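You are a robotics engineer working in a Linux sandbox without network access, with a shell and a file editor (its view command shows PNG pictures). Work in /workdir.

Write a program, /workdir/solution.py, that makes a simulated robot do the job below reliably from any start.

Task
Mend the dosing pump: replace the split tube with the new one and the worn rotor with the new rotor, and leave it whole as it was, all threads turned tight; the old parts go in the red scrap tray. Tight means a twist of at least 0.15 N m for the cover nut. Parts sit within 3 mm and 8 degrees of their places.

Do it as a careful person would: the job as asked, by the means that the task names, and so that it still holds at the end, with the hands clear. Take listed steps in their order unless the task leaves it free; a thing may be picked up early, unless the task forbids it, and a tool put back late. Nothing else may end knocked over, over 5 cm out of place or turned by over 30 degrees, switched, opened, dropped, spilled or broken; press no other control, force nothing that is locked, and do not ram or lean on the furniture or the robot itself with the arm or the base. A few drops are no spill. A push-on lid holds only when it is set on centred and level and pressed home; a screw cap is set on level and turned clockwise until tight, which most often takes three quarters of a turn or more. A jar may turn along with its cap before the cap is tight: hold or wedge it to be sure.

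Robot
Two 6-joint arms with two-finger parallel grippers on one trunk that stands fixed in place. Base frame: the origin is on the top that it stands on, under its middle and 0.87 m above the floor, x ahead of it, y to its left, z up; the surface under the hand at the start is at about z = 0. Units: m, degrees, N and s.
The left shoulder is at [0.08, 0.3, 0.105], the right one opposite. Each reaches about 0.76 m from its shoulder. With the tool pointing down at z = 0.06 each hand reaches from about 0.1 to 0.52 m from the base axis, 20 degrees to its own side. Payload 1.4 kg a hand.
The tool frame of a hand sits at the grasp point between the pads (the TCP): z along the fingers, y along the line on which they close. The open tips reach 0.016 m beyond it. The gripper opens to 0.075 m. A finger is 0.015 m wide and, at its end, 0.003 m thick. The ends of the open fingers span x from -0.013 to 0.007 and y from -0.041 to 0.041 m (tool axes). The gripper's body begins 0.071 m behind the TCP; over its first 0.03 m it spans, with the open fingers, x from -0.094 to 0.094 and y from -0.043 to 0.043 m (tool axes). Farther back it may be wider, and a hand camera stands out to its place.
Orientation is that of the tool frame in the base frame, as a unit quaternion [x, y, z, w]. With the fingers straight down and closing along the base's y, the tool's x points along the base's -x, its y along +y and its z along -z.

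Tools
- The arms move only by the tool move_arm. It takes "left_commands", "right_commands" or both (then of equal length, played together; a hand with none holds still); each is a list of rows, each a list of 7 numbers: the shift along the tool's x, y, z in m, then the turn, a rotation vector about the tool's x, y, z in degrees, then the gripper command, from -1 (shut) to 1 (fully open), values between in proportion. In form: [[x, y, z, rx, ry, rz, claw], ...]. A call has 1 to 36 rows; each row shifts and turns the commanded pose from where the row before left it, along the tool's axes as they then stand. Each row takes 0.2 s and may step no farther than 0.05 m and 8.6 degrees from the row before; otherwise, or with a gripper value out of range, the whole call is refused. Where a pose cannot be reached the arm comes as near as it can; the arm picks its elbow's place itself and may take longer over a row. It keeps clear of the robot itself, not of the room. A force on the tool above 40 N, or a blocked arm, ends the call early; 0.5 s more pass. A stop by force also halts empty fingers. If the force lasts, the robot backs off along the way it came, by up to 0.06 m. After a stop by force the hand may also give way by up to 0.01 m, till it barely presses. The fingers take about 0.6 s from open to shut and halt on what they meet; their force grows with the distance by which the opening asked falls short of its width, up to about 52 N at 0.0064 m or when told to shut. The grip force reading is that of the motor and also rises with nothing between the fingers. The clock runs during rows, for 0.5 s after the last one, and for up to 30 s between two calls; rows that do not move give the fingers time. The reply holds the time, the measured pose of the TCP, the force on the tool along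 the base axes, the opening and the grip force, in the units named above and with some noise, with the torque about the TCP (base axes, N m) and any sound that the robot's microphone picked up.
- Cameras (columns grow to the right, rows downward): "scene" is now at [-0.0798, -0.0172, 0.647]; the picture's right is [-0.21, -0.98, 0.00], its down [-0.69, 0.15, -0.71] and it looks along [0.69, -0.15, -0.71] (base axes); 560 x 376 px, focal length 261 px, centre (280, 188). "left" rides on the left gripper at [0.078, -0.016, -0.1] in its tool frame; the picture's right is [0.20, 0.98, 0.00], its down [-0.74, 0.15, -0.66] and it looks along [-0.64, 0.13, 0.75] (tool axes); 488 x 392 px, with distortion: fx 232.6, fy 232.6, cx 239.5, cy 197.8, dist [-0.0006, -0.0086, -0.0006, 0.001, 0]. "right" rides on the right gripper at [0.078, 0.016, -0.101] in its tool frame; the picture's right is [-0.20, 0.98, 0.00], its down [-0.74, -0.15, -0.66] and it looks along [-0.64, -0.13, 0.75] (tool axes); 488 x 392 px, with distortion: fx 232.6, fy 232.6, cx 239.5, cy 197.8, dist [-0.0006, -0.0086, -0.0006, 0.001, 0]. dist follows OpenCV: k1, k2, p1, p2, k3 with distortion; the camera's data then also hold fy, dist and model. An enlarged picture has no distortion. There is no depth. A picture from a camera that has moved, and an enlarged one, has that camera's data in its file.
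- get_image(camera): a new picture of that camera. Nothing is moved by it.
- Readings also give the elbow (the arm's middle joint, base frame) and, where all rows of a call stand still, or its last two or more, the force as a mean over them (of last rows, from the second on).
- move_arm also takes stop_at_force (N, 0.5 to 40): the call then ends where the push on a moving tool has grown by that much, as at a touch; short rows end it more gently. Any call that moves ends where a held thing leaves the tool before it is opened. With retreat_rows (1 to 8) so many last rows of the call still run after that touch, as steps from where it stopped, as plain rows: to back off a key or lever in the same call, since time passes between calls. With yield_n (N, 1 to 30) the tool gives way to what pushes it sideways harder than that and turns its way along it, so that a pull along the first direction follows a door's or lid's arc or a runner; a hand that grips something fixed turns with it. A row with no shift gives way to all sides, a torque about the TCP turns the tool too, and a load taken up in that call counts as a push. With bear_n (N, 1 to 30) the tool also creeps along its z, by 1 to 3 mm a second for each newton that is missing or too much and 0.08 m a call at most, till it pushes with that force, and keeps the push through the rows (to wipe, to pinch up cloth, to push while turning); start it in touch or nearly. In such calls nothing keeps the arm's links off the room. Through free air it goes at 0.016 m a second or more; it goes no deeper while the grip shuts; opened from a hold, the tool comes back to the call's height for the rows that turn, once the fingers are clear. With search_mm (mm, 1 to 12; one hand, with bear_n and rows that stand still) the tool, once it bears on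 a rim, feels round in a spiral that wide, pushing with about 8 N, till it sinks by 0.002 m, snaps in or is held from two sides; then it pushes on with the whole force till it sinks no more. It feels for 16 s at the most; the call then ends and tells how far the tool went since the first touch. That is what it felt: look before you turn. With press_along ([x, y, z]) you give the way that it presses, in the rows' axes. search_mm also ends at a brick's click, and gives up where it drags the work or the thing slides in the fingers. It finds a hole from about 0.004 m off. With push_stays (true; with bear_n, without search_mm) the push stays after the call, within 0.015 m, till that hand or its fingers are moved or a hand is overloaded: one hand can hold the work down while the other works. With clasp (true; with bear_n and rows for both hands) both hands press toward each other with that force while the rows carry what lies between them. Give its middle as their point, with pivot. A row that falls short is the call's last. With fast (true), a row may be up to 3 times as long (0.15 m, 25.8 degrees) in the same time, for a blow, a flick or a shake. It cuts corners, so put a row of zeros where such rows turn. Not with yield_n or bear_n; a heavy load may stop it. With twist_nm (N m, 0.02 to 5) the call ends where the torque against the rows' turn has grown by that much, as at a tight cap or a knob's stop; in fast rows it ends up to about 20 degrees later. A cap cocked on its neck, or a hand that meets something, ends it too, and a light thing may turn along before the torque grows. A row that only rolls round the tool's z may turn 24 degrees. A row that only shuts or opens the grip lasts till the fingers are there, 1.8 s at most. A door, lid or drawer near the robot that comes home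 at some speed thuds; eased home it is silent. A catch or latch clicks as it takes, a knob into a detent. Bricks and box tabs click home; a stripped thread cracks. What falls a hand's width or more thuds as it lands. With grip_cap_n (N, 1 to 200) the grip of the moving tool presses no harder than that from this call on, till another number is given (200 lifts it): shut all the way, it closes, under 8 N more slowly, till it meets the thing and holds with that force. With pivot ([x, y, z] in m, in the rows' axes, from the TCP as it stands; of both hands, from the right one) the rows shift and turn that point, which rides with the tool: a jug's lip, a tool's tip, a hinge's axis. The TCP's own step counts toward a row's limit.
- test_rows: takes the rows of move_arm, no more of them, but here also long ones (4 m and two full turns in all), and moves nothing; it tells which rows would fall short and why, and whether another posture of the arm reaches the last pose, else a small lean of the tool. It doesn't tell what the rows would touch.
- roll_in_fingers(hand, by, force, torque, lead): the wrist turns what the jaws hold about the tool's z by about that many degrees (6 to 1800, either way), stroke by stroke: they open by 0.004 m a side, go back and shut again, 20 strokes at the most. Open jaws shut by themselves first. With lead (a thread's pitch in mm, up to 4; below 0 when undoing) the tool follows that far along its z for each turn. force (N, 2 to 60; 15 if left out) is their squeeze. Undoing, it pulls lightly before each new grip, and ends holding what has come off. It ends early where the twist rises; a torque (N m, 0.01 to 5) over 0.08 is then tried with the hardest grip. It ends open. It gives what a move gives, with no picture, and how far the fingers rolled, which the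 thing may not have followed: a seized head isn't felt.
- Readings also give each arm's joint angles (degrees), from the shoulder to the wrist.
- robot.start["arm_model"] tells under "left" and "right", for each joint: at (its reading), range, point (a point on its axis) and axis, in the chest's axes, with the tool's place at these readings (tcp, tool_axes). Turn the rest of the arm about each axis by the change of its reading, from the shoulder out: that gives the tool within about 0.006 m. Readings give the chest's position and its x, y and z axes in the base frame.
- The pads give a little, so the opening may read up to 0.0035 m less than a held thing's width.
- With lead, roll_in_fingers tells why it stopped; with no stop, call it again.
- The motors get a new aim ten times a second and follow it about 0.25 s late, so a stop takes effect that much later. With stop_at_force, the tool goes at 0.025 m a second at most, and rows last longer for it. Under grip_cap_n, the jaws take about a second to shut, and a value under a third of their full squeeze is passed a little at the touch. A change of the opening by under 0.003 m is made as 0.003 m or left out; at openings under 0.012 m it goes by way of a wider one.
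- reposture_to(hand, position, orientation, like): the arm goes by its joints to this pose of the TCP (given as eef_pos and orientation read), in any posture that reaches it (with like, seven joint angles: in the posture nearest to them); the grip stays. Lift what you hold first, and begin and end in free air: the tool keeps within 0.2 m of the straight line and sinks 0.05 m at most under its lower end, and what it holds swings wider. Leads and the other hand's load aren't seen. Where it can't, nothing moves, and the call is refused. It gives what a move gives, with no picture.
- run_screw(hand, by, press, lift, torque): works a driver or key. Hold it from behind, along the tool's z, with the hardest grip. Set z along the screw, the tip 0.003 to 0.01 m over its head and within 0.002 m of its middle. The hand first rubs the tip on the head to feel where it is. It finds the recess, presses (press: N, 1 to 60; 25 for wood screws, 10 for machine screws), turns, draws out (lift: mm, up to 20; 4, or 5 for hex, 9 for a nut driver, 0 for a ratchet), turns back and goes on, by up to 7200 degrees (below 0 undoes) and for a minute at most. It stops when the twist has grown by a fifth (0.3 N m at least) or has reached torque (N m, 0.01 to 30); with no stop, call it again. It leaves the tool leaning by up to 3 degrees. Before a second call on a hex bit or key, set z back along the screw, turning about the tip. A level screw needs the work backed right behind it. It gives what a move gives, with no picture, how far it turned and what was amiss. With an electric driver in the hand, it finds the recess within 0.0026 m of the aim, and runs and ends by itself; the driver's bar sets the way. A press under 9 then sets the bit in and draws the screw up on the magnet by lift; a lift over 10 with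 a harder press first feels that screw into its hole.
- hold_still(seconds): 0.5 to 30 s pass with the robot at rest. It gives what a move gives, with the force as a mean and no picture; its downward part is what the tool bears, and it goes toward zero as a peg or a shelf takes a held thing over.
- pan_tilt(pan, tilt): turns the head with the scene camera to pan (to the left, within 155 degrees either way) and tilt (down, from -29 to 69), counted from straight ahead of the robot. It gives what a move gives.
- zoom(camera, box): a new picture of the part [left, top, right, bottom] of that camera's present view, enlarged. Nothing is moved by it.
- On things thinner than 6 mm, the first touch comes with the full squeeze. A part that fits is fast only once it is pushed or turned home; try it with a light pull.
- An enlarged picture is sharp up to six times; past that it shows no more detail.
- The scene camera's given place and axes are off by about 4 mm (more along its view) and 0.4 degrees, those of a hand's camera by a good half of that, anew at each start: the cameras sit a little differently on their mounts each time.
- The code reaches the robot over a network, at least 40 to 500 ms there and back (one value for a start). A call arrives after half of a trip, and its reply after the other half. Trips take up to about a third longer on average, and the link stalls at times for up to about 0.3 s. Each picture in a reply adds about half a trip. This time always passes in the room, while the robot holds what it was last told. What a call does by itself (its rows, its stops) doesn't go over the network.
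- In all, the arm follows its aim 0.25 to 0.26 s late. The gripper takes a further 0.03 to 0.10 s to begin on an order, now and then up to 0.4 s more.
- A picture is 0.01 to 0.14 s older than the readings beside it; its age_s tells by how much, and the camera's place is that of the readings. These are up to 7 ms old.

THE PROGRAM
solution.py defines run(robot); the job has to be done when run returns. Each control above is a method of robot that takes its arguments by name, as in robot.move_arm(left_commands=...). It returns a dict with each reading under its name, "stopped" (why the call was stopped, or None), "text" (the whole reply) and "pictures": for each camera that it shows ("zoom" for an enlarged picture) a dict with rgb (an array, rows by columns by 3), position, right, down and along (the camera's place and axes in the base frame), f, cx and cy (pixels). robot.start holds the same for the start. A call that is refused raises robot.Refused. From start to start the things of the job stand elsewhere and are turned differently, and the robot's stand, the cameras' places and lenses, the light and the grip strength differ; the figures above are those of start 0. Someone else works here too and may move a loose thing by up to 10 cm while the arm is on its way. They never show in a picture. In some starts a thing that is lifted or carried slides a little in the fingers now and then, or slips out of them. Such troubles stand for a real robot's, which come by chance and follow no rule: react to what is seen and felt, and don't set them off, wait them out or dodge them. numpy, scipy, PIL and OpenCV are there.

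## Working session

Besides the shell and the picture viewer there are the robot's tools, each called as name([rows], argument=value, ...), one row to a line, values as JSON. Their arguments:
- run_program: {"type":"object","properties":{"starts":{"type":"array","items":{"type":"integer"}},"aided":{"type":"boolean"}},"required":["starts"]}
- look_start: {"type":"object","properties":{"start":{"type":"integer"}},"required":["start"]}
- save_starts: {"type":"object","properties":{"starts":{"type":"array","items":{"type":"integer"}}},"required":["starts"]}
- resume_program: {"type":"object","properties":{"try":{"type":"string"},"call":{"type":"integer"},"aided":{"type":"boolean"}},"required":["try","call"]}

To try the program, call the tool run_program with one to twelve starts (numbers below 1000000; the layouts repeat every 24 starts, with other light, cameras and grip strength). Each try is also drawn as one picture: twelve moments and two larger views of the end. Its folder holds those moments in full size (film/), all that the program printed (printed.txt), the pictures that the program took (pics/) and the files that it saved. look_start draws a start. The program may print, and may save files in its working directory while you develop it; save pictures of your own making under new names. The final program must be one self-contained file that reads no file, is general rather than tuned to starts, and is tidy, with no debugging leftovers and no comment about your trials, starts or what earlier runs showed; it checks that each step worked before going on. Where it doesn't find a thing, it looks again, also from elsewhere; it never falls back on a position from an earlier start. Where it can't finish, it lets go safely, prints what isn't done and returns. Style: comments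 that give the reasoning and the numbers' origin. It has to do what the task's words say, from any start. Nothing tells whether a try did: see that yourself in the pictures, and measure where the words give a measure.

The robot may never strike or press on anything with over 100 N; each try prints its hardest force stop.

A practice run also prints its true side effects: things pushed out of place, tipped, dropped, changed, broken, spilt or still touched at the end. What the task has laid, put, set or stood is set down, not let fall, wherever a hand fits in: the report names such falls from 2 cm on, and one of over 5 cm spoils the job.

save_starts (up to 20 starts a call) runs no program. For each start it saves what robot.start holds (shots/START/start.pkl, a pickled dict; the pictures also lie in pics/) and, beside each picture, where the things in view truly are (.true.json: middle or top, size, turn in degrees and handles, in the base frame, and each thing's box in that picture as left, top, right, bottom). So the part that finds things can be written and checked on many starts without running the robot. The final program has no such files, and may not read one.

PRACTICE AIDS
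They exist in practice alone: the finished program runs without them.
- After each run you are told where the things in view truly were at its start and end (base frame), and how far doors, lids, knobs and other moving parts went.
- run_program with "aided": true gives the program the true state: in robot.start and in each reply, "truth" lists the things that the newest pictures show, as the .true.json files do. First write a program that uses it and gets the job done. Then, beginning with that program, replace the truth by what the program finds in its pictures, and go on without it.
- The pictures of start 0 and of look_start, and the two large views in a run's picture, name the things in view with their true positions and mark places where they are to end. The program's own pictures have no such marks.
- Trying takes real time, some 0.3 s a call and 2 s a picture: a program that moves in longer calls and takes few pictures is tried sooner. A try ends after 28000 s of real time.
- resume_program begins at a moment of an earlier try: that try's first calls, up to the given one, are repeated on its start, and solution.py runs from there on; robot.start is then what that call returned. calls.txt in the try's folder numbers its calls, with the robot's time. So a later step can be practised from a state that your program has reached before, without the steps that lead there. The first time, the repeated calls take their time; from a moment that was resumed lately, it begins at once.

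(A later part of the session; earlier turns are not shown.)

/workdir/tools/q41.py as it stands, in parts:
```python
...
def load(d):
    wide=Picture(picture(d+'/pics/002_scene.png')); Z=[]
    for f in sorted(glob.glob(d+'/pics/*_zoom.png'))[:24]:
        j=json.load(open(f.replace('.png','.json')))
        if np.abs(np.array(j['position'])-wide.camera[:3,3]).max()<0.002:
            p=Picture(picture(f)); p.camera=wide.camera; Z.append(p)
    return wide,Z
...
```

run_program(starts=[376,400,401,402,403,404,405,406,407,408,409,410])

```text
start 376: the program ran to its end; ended at 704 s after 545 calls; force stops 0; side effects: none; picture: runs/047_start376/film.png
truly, at the start (base frame, m): dosing pump middle [0.329, 0.01, 0.051], turned -113.0 degrees; new tube middle [0.403, 0.332, 0.021], turned 103.0 degrees; new rotor middle [0.287, 0.237, 0.016], turned 77.0 degrees; pump cover middle [0.338, 0.006, 0.069], turned -113.0 degrees; cover nut middle [0.334, 0.008, 0.1], turned -113.0 degrees; split tube middle [0.319, 0.014, 0.063], turned -113.0 degrees; worn rotor middle [0.334, 0.008, 0.058], turned -113.0 degrees; red scrap tray top [0.378, -0.255, 0.004], turned -95.0 degrees; spares tray middle [0.369, 0.273, 0.006], turned -88.0 degrees; scrap tray middle [0.378, -0.255, 0.016], turned -95.0 degrees; pump leaflet middle [0.751, 0.143, 0.133], turned -93.0 degrees
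truly, at the end (base frame, m): dosing pump middle [0.329, 0.01, 0.051], turned -113.0 degrees; new tube middle [0.32, 0.014, 0.063], turned -113.0 degrees; new rotor middle [0.335, 0.008, 0.058], turned 67.0 degrees; pump cover middle [0.339, 0.006, 0.069], turned -113.0 degrees; cover nut middle [0.335, 0.007, 0.1], turned 88.0 degrees; split tube middle [0.349, -0.252, 0.021], turned 91.0 degrees; worn rotor middle [0.439, -0.258, 0.016], turned 91.0 degrees; red scrap tray top [0.378, -0.255, 0.004], turned -95.0 degrees; spares tray middle [0.369, 0.273, 0.006], turned -88.0 degrees; scrap tray middle [0.378, -0.255, 0.016], turned -95.0 degrees
The pump is mended, and the old parts are in the scrap tray.

start 400: the program ran to its end; ended at 939 s after 557 calls; force stops 0; side effects: none; picture: runs/047_start400/film.png
truly, at the start (base frame, m): dosing pump middle [0.329, 0.01, 0.051], turned -113.0 degrees; new tube middle [0.403, 0.332, 0.021], turned 103.0 degrees; new rotor middle [0.287, 0.237, 0.016], turned 77.0 degrees; pump cover middle [0.338, 0.006, 0.069], turned -113.0 degrees; cover nut middle [0.334, 0.008, 0.1], turned -113.0 degrees; split tube middle [0.319, 0.014, 0.063], turned -113.0 degrees; worn rotor middle [0.334, 0.008, 0.058], turned -113.0 degrees; red scrap tray top [0.378, -0.255, 0.004], turned -95.0 degrees; spares tray middle [0.369, 0.273, 0.006], turned -88.0 degrees; scrap tray middle [0.378, -0.255, 0.016], turned -95.0 degrees; pump leaflet middle [0.751, 0.143, 0.133], turned -93.0 degrees
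truly, at the end (base frame, m): dosing pump middle [0.329, 0.01, 0.051], turned -113.0 degrees; new tube middle [0.319, 0.014, 0.063], turned -113.0 degrees; new rotor middle [0.335, 0.008, 0.058], turned 67.0 degrees; pump cover middle [0.339, 0.006, 0.069], turned -112.0 degrees; cover nut middle [0.334, 0.008, 0.1], turned 47.0 degrees; split tube middle [0.347, -0.257, 0.021], turned 93.0 degrees; worn rotor middle [0.437, -0.266, 0.016], turned 92.0 degrees; red scrap tray top [0.378, -0.255, 0.004], turned -95.0 degrees; spares tray middle [0.369, 0.273, 0.006], turned -88.0 degrees; scrap tray middle [0.378, -0.255, 0.016], turned -95.0 degrees
The pump is mended, and the old parts are in the scrap tray.

start 401: the program ran to its end; ended at 745 s after 530 calls; force stops 0; side effects: none; picture: runs/047_start401/film.png
truly, at the start (base frame, m): dosing pump middle [0.277, -0.007, 0.051], turned -108.0 degrees; new tube middle [0.389, 0.222, 0.021], turned -172.0 degrees; new rotor middle [0.296, 0.238, 0.016], turned 129.0 degrees; pump cover middle [0.287, -0.01, 0.069], turned -108.0 degrees; cover nut middle [0.282, -0.009, 0.1], turned -108.0 degrees; split tube middle [0.267, -0.004, 0.063], turned -108.0 degrees; worn rotor middle [0.282, -0.009, 0.058], turned -108.0 degrees; red scrap tray top [0.417, -0.249, 0.004], turned -81.0 degrees; spares tray middle [0.352, 0.27, 0.006], turned -92.0 degrees; scrap tray middle [0.417, -0.249, 0.016], turned -81.0 degrees; pump leaflet middle [0.759, 0.133, 0.133], turned -95.0 degrees
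truly, at the end (base frame, m): dosing pump middle [0.277, -0.007, 0.051], turned -108.0 degrees; new tube middle [0.267, -0.004, 0.063], turned -108.0 degrees; new rotor middle [0.282, -0.009, 0.058], turned 73.0 degrees; pump cover middle [0.287, -0.011, 0.069], turned -108.0 degrees; cover nut middle [0.282, -0.009, 0.1], turned -162.0 degrees; split tube middle [0.388, -0.257, 0.021], turned 111.0 degrees; worn rotor middle [0.479, -0.24, 0.016], turned 110.0 degrees; red scrap tray top [0.417, -0.249, 0.004], turned -81.0 degrees; spares tray middle [0.352, 0.27, 0.006], turned -92.0 degrees; scrap tray middle [0.417, -0.249, 0.016], turned -81.0 degrees
The pump is mended, and the old parts are in the scrap tray.

start 402: the program ran to its end; ended at 836 s after 542 calls; force stops 0; side effects: none; picture: runs/047_start402/film.png
truly, at the start (base frame, m): dosing pump middle [0.207, -0.069, 0.051], turned -134.0 degrees; new tube middle [0.389, 0.286, 0.021], turned 78.0 degrees; new rotor middle [0.439, 0.152, 0.016], turned -45.0 degrees; pump cover middle [0.215, -0.077, 0.069], turned -134.0 degrees; cover nut middle [0.211, -0.074, 0.1], turned -134.0 degrees; split tube middle [0.2, -0.062, 0.063], turned -134.0 degrees; worn rotor middle [0.211, -0.074, 0.058], turned -134.0 degrees; red scrap tray top [0.466, -0.182, 0.004], turned -78.0 degrees; spares tray middle [0.388, 0.205, 0.006], turned -93.0 degrees; scrap tray middle [0.466, -0.182, 0.016], turned -78.0 degrees; pump leaflet middle [0.734, -0.069, 0.133], turned -90.0 degrees
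truly, at the end (base frame, m): dosing pump middle [0.207, -0.069, 0.051], turned -134.0 degrees; new tube middle [0.2, -0.062, 0.063], turned -134.0 degrees; new rotor middle [0.211, -0.073, 0.058], turned -134.0 degrees; pump cover middle [0.215, -0.077, 0.069], turned -134.0 degrees; cover nut middle [0.211, -0.074, 0.1], turned -33.0 degrees; split tube middle [0.435, -0.19, 0.021], turned 88.0 degrees; worn rotor middle [0.521, -0.171, 0.016], turned 89.0 degrees; red scrap tray top [0.466, -0.182, 0.004], turned -78.0 degrees; spares tray middle [0.388, 0.205, 0.006], turned -93.0 degrees; scrap tray middle [0.466, -0.182, 0.016], turned -78.0 degrees
The pump is mended, and the old parts are in the scrap tray.

start 403: the program ran to its end; ended at 838 s after 558 calls; force stops 0; side effects: none; picture: runs/047_start403/film.png
truly, at the start (base frame, m): dosing pump middle [0.261, 0.004, 0.051], turned -77.0 degrees; new tube middle [0.465, 0.261, 0.021], turned 70.0 degrees; new rotor middle [0.361, 0.268, 0.016], turned -106.0 degrees; pump cover middle [0.272, 0.006, 0.069], turned -77.0 degrees; cover nut middle [0.267, 0.005, 0.1], turned -77.0 degrees; split tube middle [0.251, 0.002, 0.063], turned -77.0 degrees; worn rotor middle [0.267, 0.005, 0.058], turned -77.0 degrees; red scrap tray top [0.427, -0.225, 0.004], turned -89.0 degrees; spares tray middle [0.447, 0.266, 0.006], turned -86.0 degrees; scrap tray middle [0.427, -0.225, 0.016], turned -89.0 degrees; pump leaflet middle [0.74, 0.131, 0.133], turned -90.0 degrees
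truly, at the end (base frame, m): dosing pump middle [0.259, 0.005, 0.051], turned -78.0 degrees; new tube middle [0.25, 0.003, 0.063], turned -78.0 degrees; new rotor middle [0.265, 0.006, 0.058], turned 102.0 degrees; pump cover middle [0.27, 0.007, 0.069], turned -77.0 degrees; cover nut middle [0.265, 0.006, 0.1], turned -108.0 degrees; split tube middle [0.457, -0.227, 0.021], turned -75.0 degrees; worn rotor middle [0.366, -0.226, 0.016], turned 92.0 degrees; red scrap tray top [0.427, -0.225, 0.004], turned -89.0 degrees; scrap tray middle [0.427, -0.225, 0.016], turned -89.0 degrees; spares tray middle [0.447, 0.266, 0.006], turned -86.0 degrees
The pump is mended, and the old parts are in the scrap tray.

start 404: the program ran to its end; ended at 900 s after 636 calls; force stops 0; side effects: none; picture: runs/047_start404/film.png
truly, at the start (base frame, m): dosing pump middle [0.412, -0.061, 0.051], turned -96.0 degrees; new tube middle [0.343, 0.244, 0.021], turned 3.0 degrees; new rotor middle [0.261, 0.202, 0.016], turned -136.0 degrees; pump cover middle [0.423, -0.063, 0.069], turned -96.0 degrees; cover nut middle [0.418, -0.062, 0.1], turned -96.0 degrees; split tube middle [0.402, -0.06, 0.063], turned -96.0 degrees; worn rotor middle [0.418, -0.062, 0.058], turned -96.0 degrees; red scrap tray top [0.355, -0.26, 0.004], turned -83.0 degrees; scrap tray middle [0.355, -0.26, 0.016], turned -83.0 degrees; spares tray middle [0.361, 0.206, 0.006], turned -85.0 degrees; pump leaflet middle [0.69, 0.052, 0.133], turned -99.0 degrees
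truly, at the end (base frame, m): dosing pump middle [0.413, -0.061, 0.051], turned -96.0 degrees; new tube middle [0.403, -0.061, 0.063], turned -96.0 degrees; new rotor middle [0.419, -0.062, 0.058], turned -95.0 degrees; pump cover middle [0.423, -0.062, 0.069], turned -94.0 degrees; cover nut middle [0.419, -0.062, 0.1], turned -51.0 degrees; split tube middle [0.325, -0.263, 0.021], turned 91.0 degrees; worn rotor middle [0.417, -0.25, 0.016], turned 92.0 degrees; red scrap tray top [0.355, -0.26, 0.004], turned -83.0 degrees; scrap tray middle [0.355, -0.26, 0.016], turned -83.0 degrees; spares tray middle [0.361, 0.206, 0.006], turned -85.0 degrees
The pump is mended, and the old parts are in the scrap tray.

start 405: the program ran to its end; ended at 739 s after 558 calls; force stops 0; side effects: none; picture: runs/047_start405/film.png
truly, at the start (base frame, m): dosing pump middle [0.304, -0.005, 0.051], turned -104.0 degrees; new tube middle [0.461, 0.247, 0.021], turned -3.0 degrees; new rotor middle [0.343, 0.225, 0.016], turned -161.0 degrees; pump cover middle [0.314, -0.007, 0.069], turned -104.0 degrees; cover nut middle [0.309, -0.006, 0.1], turned -104.0 degrees; split tube middle [0.294, -0.002, 0.063], turned -104.0 degrees; worn rotor middle [0.309, -0.006, 0.058], turned -104.0 degrees; red scrap tray top [0.431, -0.245, 0.004], turned -96.0 degrees; spares tray middle [0.419, 0.267, 0.006], turned -89.0 degrees; scrap tray middle [0.431, -0.245, 0.016], turned -96.0 degrees; pump leaflet middle [0.761, 0.107, 0.133], turned -75.0 degrees
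truly, at the end (base frame, m): dosing pump middle [0.304, -0.005, 0.051], turned -104.0 degrees; new tube middle [0.294, -0.002, 0.063], turned -104.0 degrees; new rotor middle [0.31, -0.007, 0.058], turned 76.0 degrees; pump cover middle [0.314, -0.008, 0.069], turned -105.0 degrees; cover nut middle [0.309, -0.006, 0.1], turned 26.0 degrees; split tube middle [0.417, -0.243, 0.021], turned -79.0 degrees; worn rotor middle [0.495, -0.253, 0.016], turned -110.0 degrees; red scrap tray top [0.431, -0.245, 0.004], turned -96.0 degrees; spares tray middle [0.419, 0.267, 0.006], turned -89.0 degrees; scrap tray middle [0.431, -0.245, 0.016], turned -96.0 degrees
The pump is mended, and the old parts are in the scrap tray.

start 406: the program ran to its end; ended at 837 s after 561 calls; force stops 0; side effects: none; picture: runs/047_start406/film.png
truly, at the start (base frame, m): dosing pump middle [0.303, -0.005, 0.051], turned -122.0 degrees; new tube middle [0.485, 0.319, 0.021], turned -123.0 degrees; new rotor middle [0.335, 0.308, 0.016], turned -95.0 degrees; pump cover middle [0.312, -0.01, 0.069], turned -122.0 degrees; cover nut middle [0.309, -0.008, 0.1], turned -122.0 degrees; split tube middle [0.295, 0.001, 0.063], turned -122.0 degrees; worn rotor middle [0.309, -0.008, 0.058], turned -122.0 degrees; red scrap tray top [0.367, -0.239, 0.004], turned -84.0 degrees; spares tray middle [0.454, 0.265, 0.006], turned -90.0 degrees; scrap tray middle [0.367, -0.239, 0.016], turned -84.0 degrees; pump leaflet middle [0.721, 0.128, 0.133], turned -93.0 degrees
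truly, at the end (base frame, m): dosing pump middle [0.304, -0.005, 0.051], turned -122.0 degrees; new tube middle [0.296, 0.001, 0.063], turned -122.0 degrees; new rotor middle [0.309, -0.008, 0.058], turned -122.0 degrees; pump cover middle [0.313, -0.01, 0.069], turned -120.0 degrees; cover nut middle [0.309, -0.008, 0.1], turned 72.0 degrees; split tube middle [0.339, -0.245, 0.021], turned 94.0 degrees; worn rotor middle [0.425, -0.233, 0.016], turned 94.0 degrees; red scrap tray top [0.367, -0.239, 0.004], turned -84.0 degrees; scrap tray middle [0.367, -0.239, 0.016], turned -84.0 degrees; spares tray middle [0.454, 0.265, 0.006], turned -90.0 degrees
The pump is mended, and the old parts are in the scrap tray.

start 407: the program ran to its end; ended at 807 s after 539 calls; force stops 0; side effects: none; picture: runs/047_start407/film.png
truly, at the start (base frame, m): dosing pump middle [0.261, -0.013, 0.051], turned -117.0 degrees; new tube middle [0.463, 0.315, 0.021], turned 86.0 degrees; new rotor middle [0.421, 0.234, 0.016], turned -180.0 degrees; pump cover middle [0.271, -0.018, 0.069], turned -117.0 degrees; cover nut middle [0.267, -0.016, 0.1], turned -117.0 degrees; split tube middle [0.252, -0.008, 0.063], turned -117.0 degrees; worn rotor middle [0.267, -0.016, 0.058], turned -117.0 degrees; red scrap tray top [0.378, -0.242, 0.004], turned -75.0 degrees; spares tray middle [0.416, 0.272, 0.006], turned -92.0 degrees; scrap tray middle [0.378, -0.242, 0.016], turned -75.0 degrees; pump leaflet middle [0.758, -0.089, 0.133], turned -84.0 degrees
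truly, at the end (base frame, m): dosing pump middle [0.261, -0.013, 0.051], turned -117.0 degrees; new tube middle [0.253, -0.009, 0.063], turned -117.0 degrees; new rotor middle [0.267, -0.016, 0.058], turned 63.0 degrees; pump cover middle [0.271, -0.018, 0.069], turned -117.0 degrees; cover nut middle [0.267, -0.016, 0.1], turned 52.0 degrees; split tube middle [0.348, -0.252, 0.021], turned 108.0 degrees; worn rotor middle [0.436, -0.227, 0.016], turned 107.0 degrees; red scrap tray top [0.378, -0.242, 0.004], turned -75.0 degrees; spares tray middle [0.416, 0.272, 0.006], turned -92.0 degrees; scrap tray middle [0.378, -0.242, 0.016], turned -75.0 degrees
The pump is mended, and the old parts are in the scrap tray.

start 408: the program ran to its end; ended at 787 s after 530 calls; force stops 0; side effects: none; picture: runs/047_start408/film.png
truly, at the start (base frame, m): dosing pump middle [0.334, -0.061, 0.051], turned -63.0 degrees; new tube middle [0.363, 0.189, 0.021], turned -17.0 degrees; new rotor middle [0.267, 0.274, 0.016], turned -123.0 degrees; pump cover middle [0.344, -0.056, 0.069], turned -63.0 degrees; cover nut middle [0.34, -0.058, 0.1], turned -63.0 degrees; split tube middle [0.325, -0.066, 0.063], turned -63.0 degrees; worn rotor middle [0.34, -0.058, 0.058], turned -63.0 degrees; red scrap tray top [0.435, -0.29, 0.004], turned -107.0 degrees; scrap tray middle [0.435, -0.29, 0.016], turned -107.0 degrees; spares tray middle [0.347, 0.194, 0.006], turned -91.0 degrees; pump leaflet middle [0.772, 0.038, 0.133], turned -103.0 degrees
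truly, at the end (base frame, m): dosing pump middle [0.334, -0.061, 0.051], turned -63.0 degrees; new tube middle [0.325, -0.066, 0.063], turned -63.0 degrees; new rotor middle [0.339, -0.059, 0.058], turned 117.0 degrees; pump cover middle [0.343, -0.057, 0.069], turned -63.0 degrees; cover nut middle [0.34, -0.058, 0.1], turned 109.0 degrees; split tube middle [0.405, -0.282, 0.021], turned 70.0 degrees; worn rotor middle [0.491, -0.308, 0.016], turned 70.0 degrees; red scrap tray top [0.435, -0.291, 0.004], turned -107.0 degrees; scrap tray middle [0.435, -0.291, 0.016], turned -107.0 degrees; spares tray middle [0.347, 0.194, 0.006], turned -91.0 degrees
The pump is mended, and the old parts are in the scrap tray.

start 409: the program ran to its end; ended at 728 s after 607 calls; force stops 0; side effects: none; picture: runs/047_start409/film.png
truly, at the start (base frame, m): dosing pump middle [0.364, -0.018, 0.051], turned -105.0 degrees; new tube middle [0.391, 0.214, 0.021], turned 144.0 degrees; new rotor middle [0.268, 0.255, 0.016], turned -53.0 degrees; pump cover middle [0.374, -0.02, 0.069], turned -105.0 degrees; cover nut middle [0.37, -0.019, 0.1], turned -105.0 degrees; split tube middle [0.354, -0.015, 0.063], turned -105.0 degrees; worn rotor middle [0.37, -0.019, 0.058], turned -105.0 degrees; red scrap tray top [0.399, -0.257, 0.004], turned -88.0 degrees; scrap tray middle [0.399, -0.257, 0.016], turned -88.0 degrees; spares tray middle [0.381, 0.252, 0.006], turned -97.0 degrees; pump leaflet middle [0.753, 0.066, 0.133], turned -108.0 degrees
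truly, at the end (base frame, m): dosing pump middle [0.364, -0.018, 0.051], turned -105.0 degrees; new tube middle [0.355, -0.015, 0.063], turned -105.0 degrees; new rotor middle [0.37, -0.019, 0.058], turned -105.0 degrees; pump cover middle [0.375, -0.02, 0.069], turned -105.0 degrees; cover nut middle [0.37, -0.019, 0.1], turned -5.0 degrees; split tube middle [0.371, -0.259, 0.021], turned 78.0 degrees; worn rotor middle [0.462, -0.255, 0.016], turned 77.0 degrees; red scrap tray top [0.399, -0.257, 0.004], turned -88.0 degrees; spares tray middle [0.381, 0.252, 0.006], turned -97.0 degrees; scrap tray middle [0.399, -0.257, 0.016], turned -88.0 degrees
The pump is mended, and the old parts are in the scrap tray.

start 410: the program ran to its end; ended at 724 s after 527 calls; force stops 0; side effects: none; picture: runs/047_start410/film.png
truly, at the start (base frame, m): dosing pump middle [0.311, -0.075, 0.051], turned -60.0 degrees; new tube middle [0.297, 0.185, 0.021], turned 11.0 degrees; new rotor middle [0.393, 0.165, 0.016], turned 39.0 degrees; pump cover middle [0.32, -0.069, 0.069], turned -60.0 degrees; cover nut middle [0.316, -0.072, 0.1], turned -60.0 degrees; split tube middle [0.302, -0.08, 0.063], turned -60.0 degrees; worn rotor middle [0.316, -0.072, 0.058], turned -60.0 degrees; red scrap tray top [0.468, -0.304, 0.004], turned -83.0 degrees; scrap tray middle [0.468, -0.304, 0.016], turned -83.0 degrees; spares tray middle [0.334, 0.211, 0.006], turned -94.0 degrees; pump leaflet middle [0.782, -0.102, 0.133], turned -78.0 degrees
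truly, at the end (base frame, m): dosing pump middle [0.31, -0.074, 0.051], turned -61.0 degrees; new tube middle [0.301, -0.079, 0.063], turned -61.0 degrees; new rotor middle [0.316, -0.071, 0.058], turned -61.0 degrees; pump cover middle [0.32, -0.069, 0.069], turned -61.0 degrees; cover nut middle [0.315, -0.071, 0.1], turned 147.0 degrees; split tube middle [0.499, -0.302, 0.021], turned -83.0 degrees; worn rotor middle [0.409, -0.312, 0.016], turned 96.0 degrees; red scrap tray top [0.468, -0.304, 0.004], turned -83.0 degrees; spares tray middle [0.334, 0.211, 0.006], turned -94.0 degrees; scrap tray middle [0.468, -0.304, 0.016], turned -83.0 degrees
The pump is mended, and the old parts are in the scrap tray.
```

View /workdir/runs/047_start376/film.png

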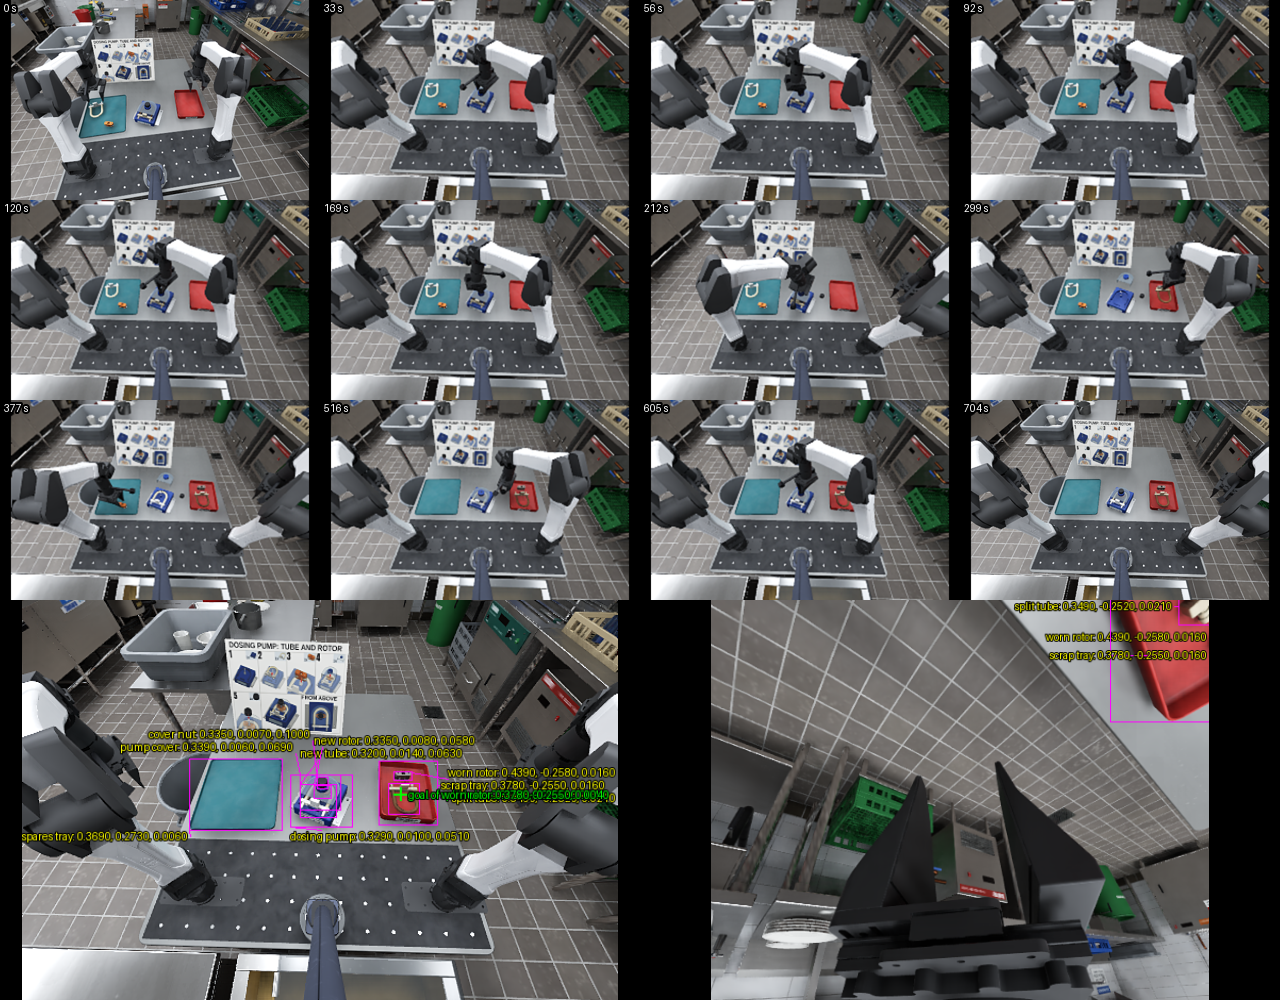

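run_program(starts=[411,412,413,414,415,416,417,418,419,420,421,422])

```text
start 411: the program ran to its end; ended at 840 s after 546 calls; force stops 0; side effects: none; picture: runs/048_start411/film.png
truly, at the start (base frame, m): dosing pump middle [0.364, -0.062, 0.051], turned -93.0 degrees; new tube middle [0.391, 0.171, 0.021], turned 32.0 degrees; new rotor middle [0.422, 0.291, 0.016], turned 155.0 degrees; pump cover middle [0.374, -0.063, 0.069], turned -93.0 degrees; cover nut middle [0.37, -0.063, 0.1], turned -93.0 degrees; split tube middle [0.353, -0.062, 0.063], turned -93.0 degrees; worn rotor middle [0.37, -0.063, 0.058], turned -93.0 degrees; red scrap tray top [0.436, -0.287, 0.004], turned -88.0 degrees; scrap tray middle [0.436, -0.287, 0.016], turned -88.0 degrees; spares tray middle [0.346, 0.201, 0.006], turned -98.0 degrees; pump leaflet middle [0.698, 0.022, 0.133], turned -95.0 degrees
truly, at the end (base frame, m): dosing pump middle [0.363, -0.062, 0.051], turned -94.0 degrees; new tube middle [0.353, -0.061, 0.063], turned -94.0 degrees; new rotor middle [0.369, -0.062, 0.058], turned 86.0 degrees; pump cover middle [0.374, -0.063, 0.069], turned -96.0 degrees; cover nut middle [0.369, -0.062, 0.1], turned -122.0 degrees; split tube middle [0.406, -0.29, 0.021], turned 88.0 degrees; worn rotor middle [0.498, -0.292, 0.016], turned 88.0 degrees; red scrap tray top [0.436, -0.287, 0.004], turned -88.0 degrees; scrap tray middle [0.436, -0.287, 0.016], turned -88.0 degrees; spares tray middle [0.346, 0.201, 0.006], turned -98.0 degrees
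The pump is mended, and the old parts are in the scrap tray.

start 412: the program ran to its end; ended at 717 s after 518 calls; force stops 0; side effects: none; picture: runs/048_start412/film.png
truly, at the start (base frame, m): dosing pump middle [0.275, -0.027, 0.051], turned -119.0 degrees; new tube middle [0.376, 0.24, 0.021], turned 33.0 degrees; new rotor middle [0.282, 0.341, 0.016], turned 8.0 degrees; pump cover middle [0.284, -0.033, 0.069], turned -119.0 degrees; cover nut middle [0.28, -0.03, 0.1], turned -119.0 degrees; split tube middle [0.266, -0.022, 0.063], turned -119.0 degrees; worn rotor middle [0.28, -0.03, 0.058], turned -119.0 degrees; red scrap tray top [0.389, -0.263, 0.004], turned -79.0 degrees; scrap tray middle [0.389, -0.263, 0.016], turned -79.0 degrees; spares tray middle [0.31, 0.241, 0.006], turned -81.0 degrees; pump leaflet middle [0.756, -0.059, 0.133], turned -72.0 degrees
truly, at the end (base frame, m): dosing pump middle [0.277, -0.03, 0.051], turned -117.0 degrees; new tube middle [0.268, -0.026, 0.063], turned -117.0 degrees; new rotor middle [0.282, -0.033, 0.058], turned 64.0 degrees; pump cover middle [0.286, -0.036, 0.069], turned -117.0 degrees; cover nut middle [0.282, -0.033, 0.1], turned -149.0 degrees; split tube middle [0.374, -0.27, 0.021], turned -168.0 degrees; worn rotor middle [0.448, -0.253, 0.016], turned 102.0 degrees; red scrap tray top [0.389, -0.263, 0.004], turned -79.0 degrees; spares tray middle [0.31, 0.241, 0.006], turned -81.0 degrees; scrap tray middle [0.389, -0.263, 0.016], turned -79.0 degrees
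The pump is mended, and the old parts are in the scrap tray.

start 413: the program ran to its end; ended at 723 s after 502 calls; force stops 0; side effects: none; picture: runs/048_start413/film.png
truly, at the start (base frame, m): dosing pump middle [0.222, -0.012, 0.051], turned -112.0 degrees; new tube middle [0.429, 0.31, 0.021], turned -176.0 degrees; new rotor middle [0.27, 0.202, 0.016], turned -55.0 degrees; pump cover middle [0.232, -0.016, 0.069], turned -112.0 degrees; cover nut middle [0.228, -0.014, 0.1], turned -112.0 degrees; split tube middle [0.213, -0.008, 0.063], turned -112.0 degrees; worn rotor middle [0.228, -0.014, 0.058], turned -112.0 degrees; red scrap tray top [0.486, -0.152, 0.004], turned -67.0 degrees; spares tray middle [0.335, 0.248, 0.006], turned -90.0 degrees; scrap tray middle [0.486, -0.152, 0.016], turned -67.0 degrees; pump leaflet middle [0.748, 0.1, 0.133], turned -94.0 degrees
truly, at the end (base frame, m): dosing pump middle [0.222, -0.012, 0.051], turned -112.0 degrees; new tube middle [0.213, -0.008, 0.063], turned -112.0 degrees; new rotor middle [0.228, -0.014, 0.058], turned -112.0 degrees; pump cover middle [0.232, -0.017, 0.069], turned -112.0 degrees; cover nut middle [0.228, -0.014, 0.1], turned -148.0 degrees; split tube middle [0.515, -0.143, 0.021], turned -60.0 degrees; worn rotor middle [0.431, -0.175, 0.016], turned 121.0 degrees; red scrap tray top [0.486, -0.152, 0.004], turned -67.0 degrees; spares tray middle [0.335, 0.248, 0.006], turned -90.0 degrees; scrap tray middle [0.486, -0.152, 0.016], turned -67.0 degrees
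The pump is mended, and the old parts are in the scrap tray.

start 414: the program ran to its end; ended at 702 s after 532 calls; force stops 0; side effects: none; picture: runs/048_start414/film.png
truly, at the start (base frame, m): dosing pump middle [0.311, -0.062, 0.051], turned -87.0 degrees; new tube middle [0.331, 0.256, 0.021], turned -89.0 degrees; new rotor middle [0.331, 0.173, 0.016], turned -143.0 degrees; pump cover middle [0.322, -0.061, 0.069], turned -87.0 degrees; cover nut middle [0.317, -0.061, 0.1], turned -87.0 degrees; split tube middle [0.301, -0.062, 0.063], turned -87.0 degrees; worn rotor middle [0.317, -0.061, 0.058], turned -87.0 degrees; red scrap tray top [0.455, -0.285, 0.004], turned -102.0 degrees; scrap tray middle [0.455, -0.285, 0.016], turned -102.0 degrees; spares tray middle [0.298, 0.193, 0.006], turned -89.0 degrees; pump leaflet middle [0.723, 0.034, 0.133], turned -89.0 degrees
truly, at the end (base frame, m): dosing pump middle [0.311, -0.061, 0.051], turned -87.0 degrees; new tube middle [0.301, -0.062, 0.063], turned -87.0 degrees; new rotor middle [0.317, -0.061, 0.058], turned 93.0 degrees; pump cover middle [0.322, -0.061, 0.069], turned -87.0 degrees; cover nut middle [0.317, -0.061, 0.1], turned -121.0 degrees; split tube middle [0.426, -0.279, 0.021], turned 81.0 degrees; worn rotor middle [0.515, -0.3, 0.016], turned 81.0 degrees; red scrap tray top [0.455, -0.285, 0.004], turned -102.0 degrees; scrap tray middle [0.455, -0.285, 0.016], turned -102.0 degrees; spares tray middle [0.298, 0.193, 0.006], turned -89.0 degrees
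The pump is mended, and the old parts are in the scrap tray.

start 415: the program ran to its end; ended at 712 s after 542 calls; force stops 0; side effects: none; picture: runs/048_start415/film.png
truly, at the start (base frame, m): dosing pump middle [0.224, -0.065, 0.051], turned -55.0 degrees; new tube middle [0.399, 0.257, 0.021], turned 65.0 degrees; new rotor middle [0.286, 0.168, 0.016], turned -136.0 degrees; pump cover middle [0.233, -0.059, 0.069], turned -55.0 degrees; cover nut middle [0.229, -0.062, 0.1], turned -55.0 degrees; split tube middle [0.216, -0.071, 0.063], turned -55.0 degrees; worn rotor middle [0.229, -0.062, 0.058], turned -55.0 degrees; red scrap tray top [0.415, -0.283, 0.004], turned -94.0 degrees; scrap tray middle [0.415, -0.283, 0.016], turned -94.0 degrees; spares tray middle [0.368, 0.212, 0.006], turned -91.0 degrees; pump leaflet middle [0.669, -0.135, 0.133], turned -89.0 degrees
truly, at the end (base frame, m): dosing pump middle [0.224, -0.065, 0.051], turned -55.0 degrees; new tube middle [0.216, -0.071, 0.063], turned -55.0 degrees; new rotor middle [0.229, -0.062, 0.058], turned 125.0 degrees; pump cover middle [0.233, -0.06, 0.069], turned -55.0 degrees; cover nut middle [0.229, -0.062, 0.1], turned -82.0 degrees; split tube middle [0.384, -0.283, 0.021], turned 92.0 degrees; worn rotor middle [0.475, -0.289, 0.016], turned 92.0 degrees; red scrap tray top [0.415, -0.283, 0.004], turned -94.0 degrees; spares tray middle [0.368, 0.212, 0.006], turned -91.0 degrees; scrap tray middle [0.415, -0.283, 0.016], turned -94.0 degrees
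The pump is mended, and the old parts are in the scrap tray.

start 416: the program ran to its end; ended at 779 s after 561 calls; force stops 0; side effects: none; picture: runs/048_start416/film.png
truly, at the start (base frame, m): dosing pump middle [0.279, -0.047, 0.051], turned -79.0 degrees; new tube middle [0.417, 0.203, 0.021], turned -135.0 degrees; new rotor middle [0.291, 0.249, 0.016], turned -109.0 degrees; pump cover middle [0.289, -0.045, 0.069], turned -79.0 degrees; cover nut middle [0.285, -0.046, 0.1], turned -79.0 degrees; split tube middle [0.269, -0.049, 0.063], turned -79.0 degrees; worn rotor middle [0.285, -0.046, 0.058], turned -79.0 degrees; red scrap tray top [0.432, -0.296, 0.004], turned -91.0 degrees; scrap tray middle [0.432, -0.296, 0.016], turned -91.0 degrees; spares tray middle [0.358, 0.22, 0.006], turned -91.0 degrees; pump leaflet middle [0.7, 0.027, 0.133], turned -96.0 degrees
truly, at the end (base frame, m): dosing pump middle [0.279, -0.047, 0.051], turned -79.0 degrees; new tube middle [0.269, -0.05, 0.063], turned -79.0 degrees; new rotor middle [0.285, -0.046, 0.058], turned 101.0 degrees; pump cover middle [0.29, -0.045, 0.069], turned -79.0 degrees; cover nut middle [0.285, -0.046, 0.1], turned 2.0 degrees; split tube middle [0.4, -0.296, 0.021], turned 100.0 degrees; worn rotor middle [0.491, -0.296, 0.016], turned 100.0 degrees; red scrap tray top [0.432, -0.296, 0.004], turned -91.0 degrees; scrap tray middle [0.432, -0.296, 0.016], turned -91.0 degrees; spares tray middle [0.358, 0.22, 0.006], turned -91.0 degrees
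The pump is mended, and the old parts are in the scrap tray.

start 417: the program ran to its end; ended at 835 s after 522 calls; force stops 0; side effects: none; picture: runs/048_start417/film.png
truly, at the start (base frame, m): dosing pump middle [0.224, 0.004, 0.051], turned -106.0 degrees; new tube middle [0.359, 0.225, 0.021], turned -13.0 degrees; new rotor middle [0.252, 0.258, 0.016], turned 68.0 degrees; pump cover middle [0.234, 0.001, 0.069], turned -106.0 degrees; cover nut middle [0.229, 0.002, 0.1], turned -106.0 degrees; split tube middle [0.214, 0.007, 0.063], turned -106.0 degrees; worn rotor middle [0.229, 0.002, 0.058], turned -106.0 degrees; red scrap tray top [0.355, -0.255, 0.004], turned -96.0 degrees; spares tray middle [0.369, 0.257, 0.006], turned -93.0 degrees; scrap tray middle [0.355, -0.255, 0.016], turned -96.0 degrees; pump leaflet middle [0.749, 0.041, 0.133], turned -69.0 degrees
truly, at the end (base frame, m): dosing pump middle [0.223, 0.005, 0.051], turned -107.0 degrees; new tube middle [0.213, 0.008, 0.063], turned -107.0 degrees; new rotor middle [0.229, 0.003, 0.058], turned -107.0 degrees; pump cover middle [0.233, 0.001, 0.069], turned -107.0 degrees; cover nut middle [0.229, 0.003, 0.1], turned 72.0 degrees; split tube middle [0.325, -0.25, 0.021], turned 98.0 degrees; worn rotor middle [0.414, -0.264, 0.016], turned 98.0 degrees; red scrap tray top [0.355, -0.255, 0.004], turned -96.0 degrees; spares tray middle [0.369, 0.257, 0.006], turned -93.0 degrees; scrap tray middle [0.355, -0.255, 0.016], turned -96.0 degrees
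The pump is mended, and the old parts are in the scrap tray.

start 418: the program ran to its end; ended at 873 s after 572 calls; force stops 0; side effects: none; picture: runs/048_start418/film.png
truly, at the start (base frame, m): dosing pump middle [0.391, -0.026, 0.051], turned -70.0 degrees; new tube middle [0.349, 0.217, 0.021], turned 57.0 degrees; new rotor middle [0.477, 0.201, 0.016], turned 110.0 degrees; pump cover middle [0.401, -0.022, 0.069], turned -70.0 degrees; cover nut middle [0.396, -0.023, 0.1], turned -70.0 degrees; split tube middle [0.381, -0.029, 0.063], turned -70.0 degrees; worn rotor middle [0.396, -0.023, 0.058], turned -70.0 degrees; red scrap tray top [0.345, -0.255, 0.004], turned -79.0 degrees; spares tray middle [0.378, 0.231, 0.006], turned -84.0 degrees; scrap tray middle [0.345, -0.255, 0.016], turned -79.0 degrees; pump leaflet middle [0.717, 0.068, 0.133], turned -101.0 degrees
truly, at the end (base frame, m): dosing pump middle [0.39, -0.025, 0.051], turned -71.0 degrees; new tube middle [0.381, -0.029, 0.063], turned -71.0 degrees; new rotor middle [0.396, -0.024, 0.058], turned 110.0 degrees; pump cover middle [0.399, -0.022, 0.069], turned -70.0 degrees; cover nut middle [0.396, -0.023, 0.1], turned 113.0 degrees; split tube middle [0.333, -0.255, 0.021], turned -59.0 degrees; worn rotor middle [0.408, -0.244, 0.016], turned 91.0 degrees; red scrap tray top [0.345, -0.255, 0.004], turned -79.0 degrees; scrap tray middle [0.345, -0.255, 0.016], turned -79.0 degrees; spares tray middle [0.378, 0.231, 0.006], turned -84.0 degrees
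The pump is mended, and the old parts are in the scrap tray.

start 419: the program ran to its end; ended at 626 s after 495 calls; force stops 0; side effects: none; picture: runs/048_start419/film.png
truly, at the start (base frame, m): dosing pump middle [0.278, -0.076, 0.051], turned -86.0 degrees; new tube middle [0.469, 0.175, 0.021], turned -163.0 degrees; new rotor middle [0.385, 0.299, 0.016], turned -13.0 degrees; pump cover middle [0.288, -0.075, 0.069], turned -86.0 degrees; cover nut middle [0.284, -0.075, 0.1], turned -86.0 degrees; split tube middle [0.267, -0.077, 0.063], turned -86.0 degrees; worn rotor middle [0.284, -0.075, 0.058], turned -86.0 degrees; red scrap tray top [0.353, -0.316, 0.004], turned -96.0 degrees; scrap tray middle [0.353, -0.316, 0.016], turned -96.0 degrees; spares tray middle [0.376, 0.196, 0.006], turned -89.0 degrees; pump leaflet middle [0.714, 0.038, 0.133], turned -102.0 degrees
truly, at the end (base frame, m): dosing pump middle [0.279, -0.076, 0.051], turned -86.0 degrees; new tube middle [0.269, -0.077, 0.063], turned -86.0 degrees; new rotor middle [0.285, -0.076, 0.058], turned -86.0 degrees; pump cover middle [0.289, -0.075, 0.069], turned -86.0 degrees; cover nut middle [0.285, -0.075, 0.1], turned -92.0 degrees; split tube middle [0.324, -0.317, 0.021], turned 88.0 degrees; worn rotor middle [0.412, -0.326, 0.016], turned 88.0 degrees; red scrap tray top [0.353, -0.316, 0.004], turned -96.0 degrees; scrap tray middle [0.353, -0.316, 0.016], turned -96.0 degrees; spares tray middle [0.376, 0.196, 0.006], turned -89.0 degrees
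The pump is mended, and the old parts are in the scrap tray.

start 420: the program ran to its end; ended at 922 s after 522 calls; force stops 0; side effects: none; picture: runs/048_start420/film.png
truly, at the start (base frame, m): dosing pump middle [0.341, -0.055, 0.051], turned -113.0 degrees; new tube middle [0.325, 0.234, 0.021], turned -4.0 degrees; new rotor middle [0.23, 0.246, 0.016], turned 85.0 degrees; pump cover middle [0.35, -0.059, 0.069], turned -113.0 degrees; cover nut middle [0.346, -0.057, 0.1], turned -113.0 degrees; split tube middle [0.331, -0.051, 0.063], turned -113.0 degrees; worn rotor middle [0.346, -0.057, 0.058], turned -113.0 degrees; red scrap tray top [0.424, -0.285, 0.004], turned -72.0 degrees; scrap tray middle [0.424, -0.285, 0.016], turned -72.0 degrees; spares tray middle [0.349, 0.2, 0.006], turned -86.0 degrees; pump leaflet middle [0.701, -0.135, 0.133], turned -87.0 degrees
truly, at the end (base frame, m): dosing pump middle [0.341, -0.055, 0.051], turned -113.0 degrees; new tube middle [0.331, -0.051, 0.063], turned -113.0 degrees; new rotor middle [0.346, -0.058, 0.058], turned -113.0 degrees; pump cover middle [0.351, -0.059, 0.069], turned -113.0 degrees; cover nut middle [0.346, -0.057, 0.1], turned 33.0 degrees; split tube middle [0.411, -0.292, 0.021], turned 25.0 degrees; worn rotor middle [0.483, -0.272, 0.016], turned 115.0 degrees; red scrap tray top [0.424, -0.285, 0.004], turned -72.0 degrees; scrap tray middle [0.424, -0.285, 0.016], turned -72.0 degrees; spares tray middle [0.349, 0.2, 0.006], turned -86.0 degrees
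The pump is mended, and the old parts are in the scrap tray.

start 421: the program ran to its end; ended at 1083 s after 691 calls; force stops 0; side effects: none; picture: runs/048_start421/film.png
truly, at the start (base frame, m): dosing pump middle [0.398, -0.053, 0.051], turned -94.0 degrees; new tube middle [0.389, 0.175, 0.021], turned 113.0 degrees; new rotor middle [0.386, 0.292, 0.016], turned 158.0 degrees; pump cover middle [0.409, -0.054, 0.069], turned -94.0 degrees; cover nut middle [0.404, -0.054, 0.1], turned -94.0 degrees; split tube middle [0.388, -0.053, 0.063], turned -94.0 degrees; worn rotor middle [0.404, -0.054, 0.058], turned -94.0 degrees; red scrap tray top [0.433, -0.286, 0.004], turned -93.0 degrees; scrap tray middle [0.433, -0.286, 0.016], turned -93.0 degrees; spares tray middle [0.344, 0.215, 0.006], turned -94.0 degrees; pump leaflet middle [0.696, -0.006, 0.133], turned -100.0 degrees
truly, at the end (base frame, m): dosing pump middle [0.399, -0.053, 0.051], turned -94.0 degrees; new tube middle [0.389, -0.053, 0.063], turned -94.0 degrees; new rotor middle [0.405, -0.053, 0.058], turned -94.0 degrees; pump cover middle [0.409, -0.054, 0.069], turned -94.0 degrees; cover nut middle [0.405, -0.054, 0.1], turned 149.0 degrees; split tube middle [0.402, -0.288, 0.021], turned 82.0 degrees; worn rotor middle [0.497, -0.29, 0.016], turned 83.0 degrees; red scrap tray top [0.433, -0.286, 0.004], turned -93.0 degrees; scrap tray middle [0.433, -0.286, 0.016], turned -93.0 degrees; spares tray middle [0.344, 0.215, 0.006], turned -94.0 degrees
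The pump is mended, and the old parts are in the scrap tray.

start 422: the program ran to its end; ended at 784 s after 561 calls; force stops 0; side effects: none; picture: runs/048_start422/film.png
truly, at the start (base frame, m): dosing pump middle [0.283, 0.02, 0.051], turned -85.0 degrees; new tube middle [0.457, 0.213, 0.021], turned -88.0 degrees; new rotor middle [0.306, 0.237, 0.016], turned 116.0 degrees; pump cover middle [0.293, 0.021, 0.069], turned -85.0 degrees; cover nut middle [0.289, 0.02, 0.1], turned -85.0 degrees; split tube middle [0.272, 0.019, 0.063], turned -85.0 degrees; worn rotor middle [0.289, 0.02, 0.058], turned -85.0 degrees; red scrap tray top [0.387, -0.277, 0.004], turned -94.0 degrees; scrap tray middle [0.387, -0.277, 0.016], turned -94.0 degrees; spares tray middle [0.423, 0.26, 0.006], turned -86.0 degrees; pump leaflet middle [0.74, -0.047, 0.133], turned -87.0 degrees
truly, at the end (base frame, m): dosing pump middle [0.282, 0.02, 0.051], turned -85.0 degrees; new tube middle [0.272, 0.02, 0.063], turned -85.0 degrees; new rotor middle [0.288, 0.02, 0.058], turned 95.0 degrees; pump cover middle [0.293, 0.022, 0.069], turned -85.0 degrees; cover nut middle [0.288, 0.021, 0.1], turned -92.0 degrees; split tube middle [0.375, -0.279, 0.021], turned 2.0 degrees; worn rotor middle [0.447, -0.286, 0.016], turned 91.0 degrees; red scrap tray top [0.387, -0.277, 0.004], turned -94.0 degrees; scrap tray middle [0.387, -0.277, 0.016], turned -94.0 degrees; spares tray middle [0.423, 0.26, 0.006], turned -86.0 degrees
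The pump is mended, and the old parts are in the scrap tray.
```

```bash
cd /workdir && cmp solution.py old/final_e.py && cmp solution.py runs/048_start422/solution.py && echo same && sed -n 1,30p solution.py && grep -nE "truth|open\(|pickle|say\(|trace\(|start [0-9]|trial|TODO" solution.py; python3 - <<'E'
import glob,json,numpy as np
for d in sorted(glob.glob('runs/04[78]_start*')):
    w=json.load(open(d+'/pics/002_scene.json')); L=[]; hand=False; f0=None
    for f in sorted(glob.glob(d+'/pics/*_zoom.json'),key=lambda f:int(f.split('/')[-1].split('_')[0])):
        j=json.load(open(f)); head=np.abs(np.array(j['position'])-w['position']).max()<0.002
        if head and f0 is None: f0=j['f']
        if not head: hand=True
        elif hand and j['f']>1.3*f0: L.append(f.split('/')[-1][:-10])
    print(d,L)
E
```

```text
same
"""Mend the dosing pump: nut and cover off, worn rotor and split tube into the scrap tray, new tube and
rotor in, cover on, nut tight.

The arms' readings are off by millimetres and degrees, while the parts fit with about 1 mm of play.
So everything is measured against the things themselves: each has a model of a few convex solids,
whose outline is fitted to enlarged pictures. The head finds things on the bench; the camera on the
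working hand then sees the pump and the part in the fingers in one view, and the last millimetres go
by feel. Each step is checked by the grip's width, the arm's give or a new look, and what went wrong
is found again and taken anew.
"""

from collections import namedtuple
from contextlib import suppress
from itertools import groupby, product, takewhile

import cv2
import numpy as np
from scipy.ndimage import gaussian_filter1d
from scipy.spatial import ConvexHull
from scipy.spatial.transform import Rotation

MM = 0.001
UP = np.array([0.0, 0.0, 1.0])


# ----------------------------------------------------------------------------------------------
# Poses are 4 x 4 matrices, lengths are metres, angles are degrees.
# ----------------------------------------------------------------------------------------------

def pose(rotation=np.eye(3), position=(0, 0, 0)):
runs/047_start376 []
runs/047_start400 []
runs/047_start401 []
runs/047_start402 ['274', '352', '353']
runs/047_start403 ['202']
runs/047_start404 []
runs/047_start405 []
runs/047_start406 []
runs/047_start407 []
runs/047_start408 ['276']
runs/047_start409 ['507']
runs/047_start410 ['439']
runs/048_start411 ['398']
runs/048_start412 []
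runs/048_start413 []
runs/048_start414 ['414']
runs/048_start415 []
runs/048_start416 ['132', '168', '193']
runs/048_start417 []
runs/048_start418 []
runs/048_start419 []
runs/048_start420 ['332', '333', '334']
runs/048_start421 []
runs/048_start422 ['339']
```

```bash
cd /workdir && python3 - <<'E'
import cv2,glob,numpy as np
L={'047_start402':['274','352','353'],'047_start403':['202'],'047_start408':['276'],'047_start409':['507'],'047_start410':['439'],'048_start411':['398'],'048_start414':['414'],'048_start416':['132','168','193'],'048_start420':['332'],'048_start422':['339']}
ims=[]
for r,ns in L.items():
    for n in ns:
        fs=sorted(glob.glob(f'runs/{r}/pics/*_zoom.png')); k=fs.index(f'runs/{r}/pics/{n}_zoom.png')
        if n=='353': continue
        for f in (fs[k-2],fs[k]):
            im=cv2.imread(f); s=min(250/im.shape[1],190/im.shape[0]); im=cv2.resize(im,None,fx=s,fy=s,interpolation=cv2.INTER_AREA)
            c=np.zeros((190,250,3),np.uint8); c[:im.shape[0],:im.shape[1]]=im; cv2.putText(c,r[-3:]+' '+f.split('/')[-1][:3],(3,14),0,0.5,(0,255,255),1); ims.append(c)
while len(ims)%6: ims.append(np.zeros((190,250,3),np.uint8))
cv2.imwrite('/tmp/ms.png',np.vstack([np.hstack(ims[i:i+6]) for i in range(0,len(ims),6)]))
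E
```

```text
(no output)
```

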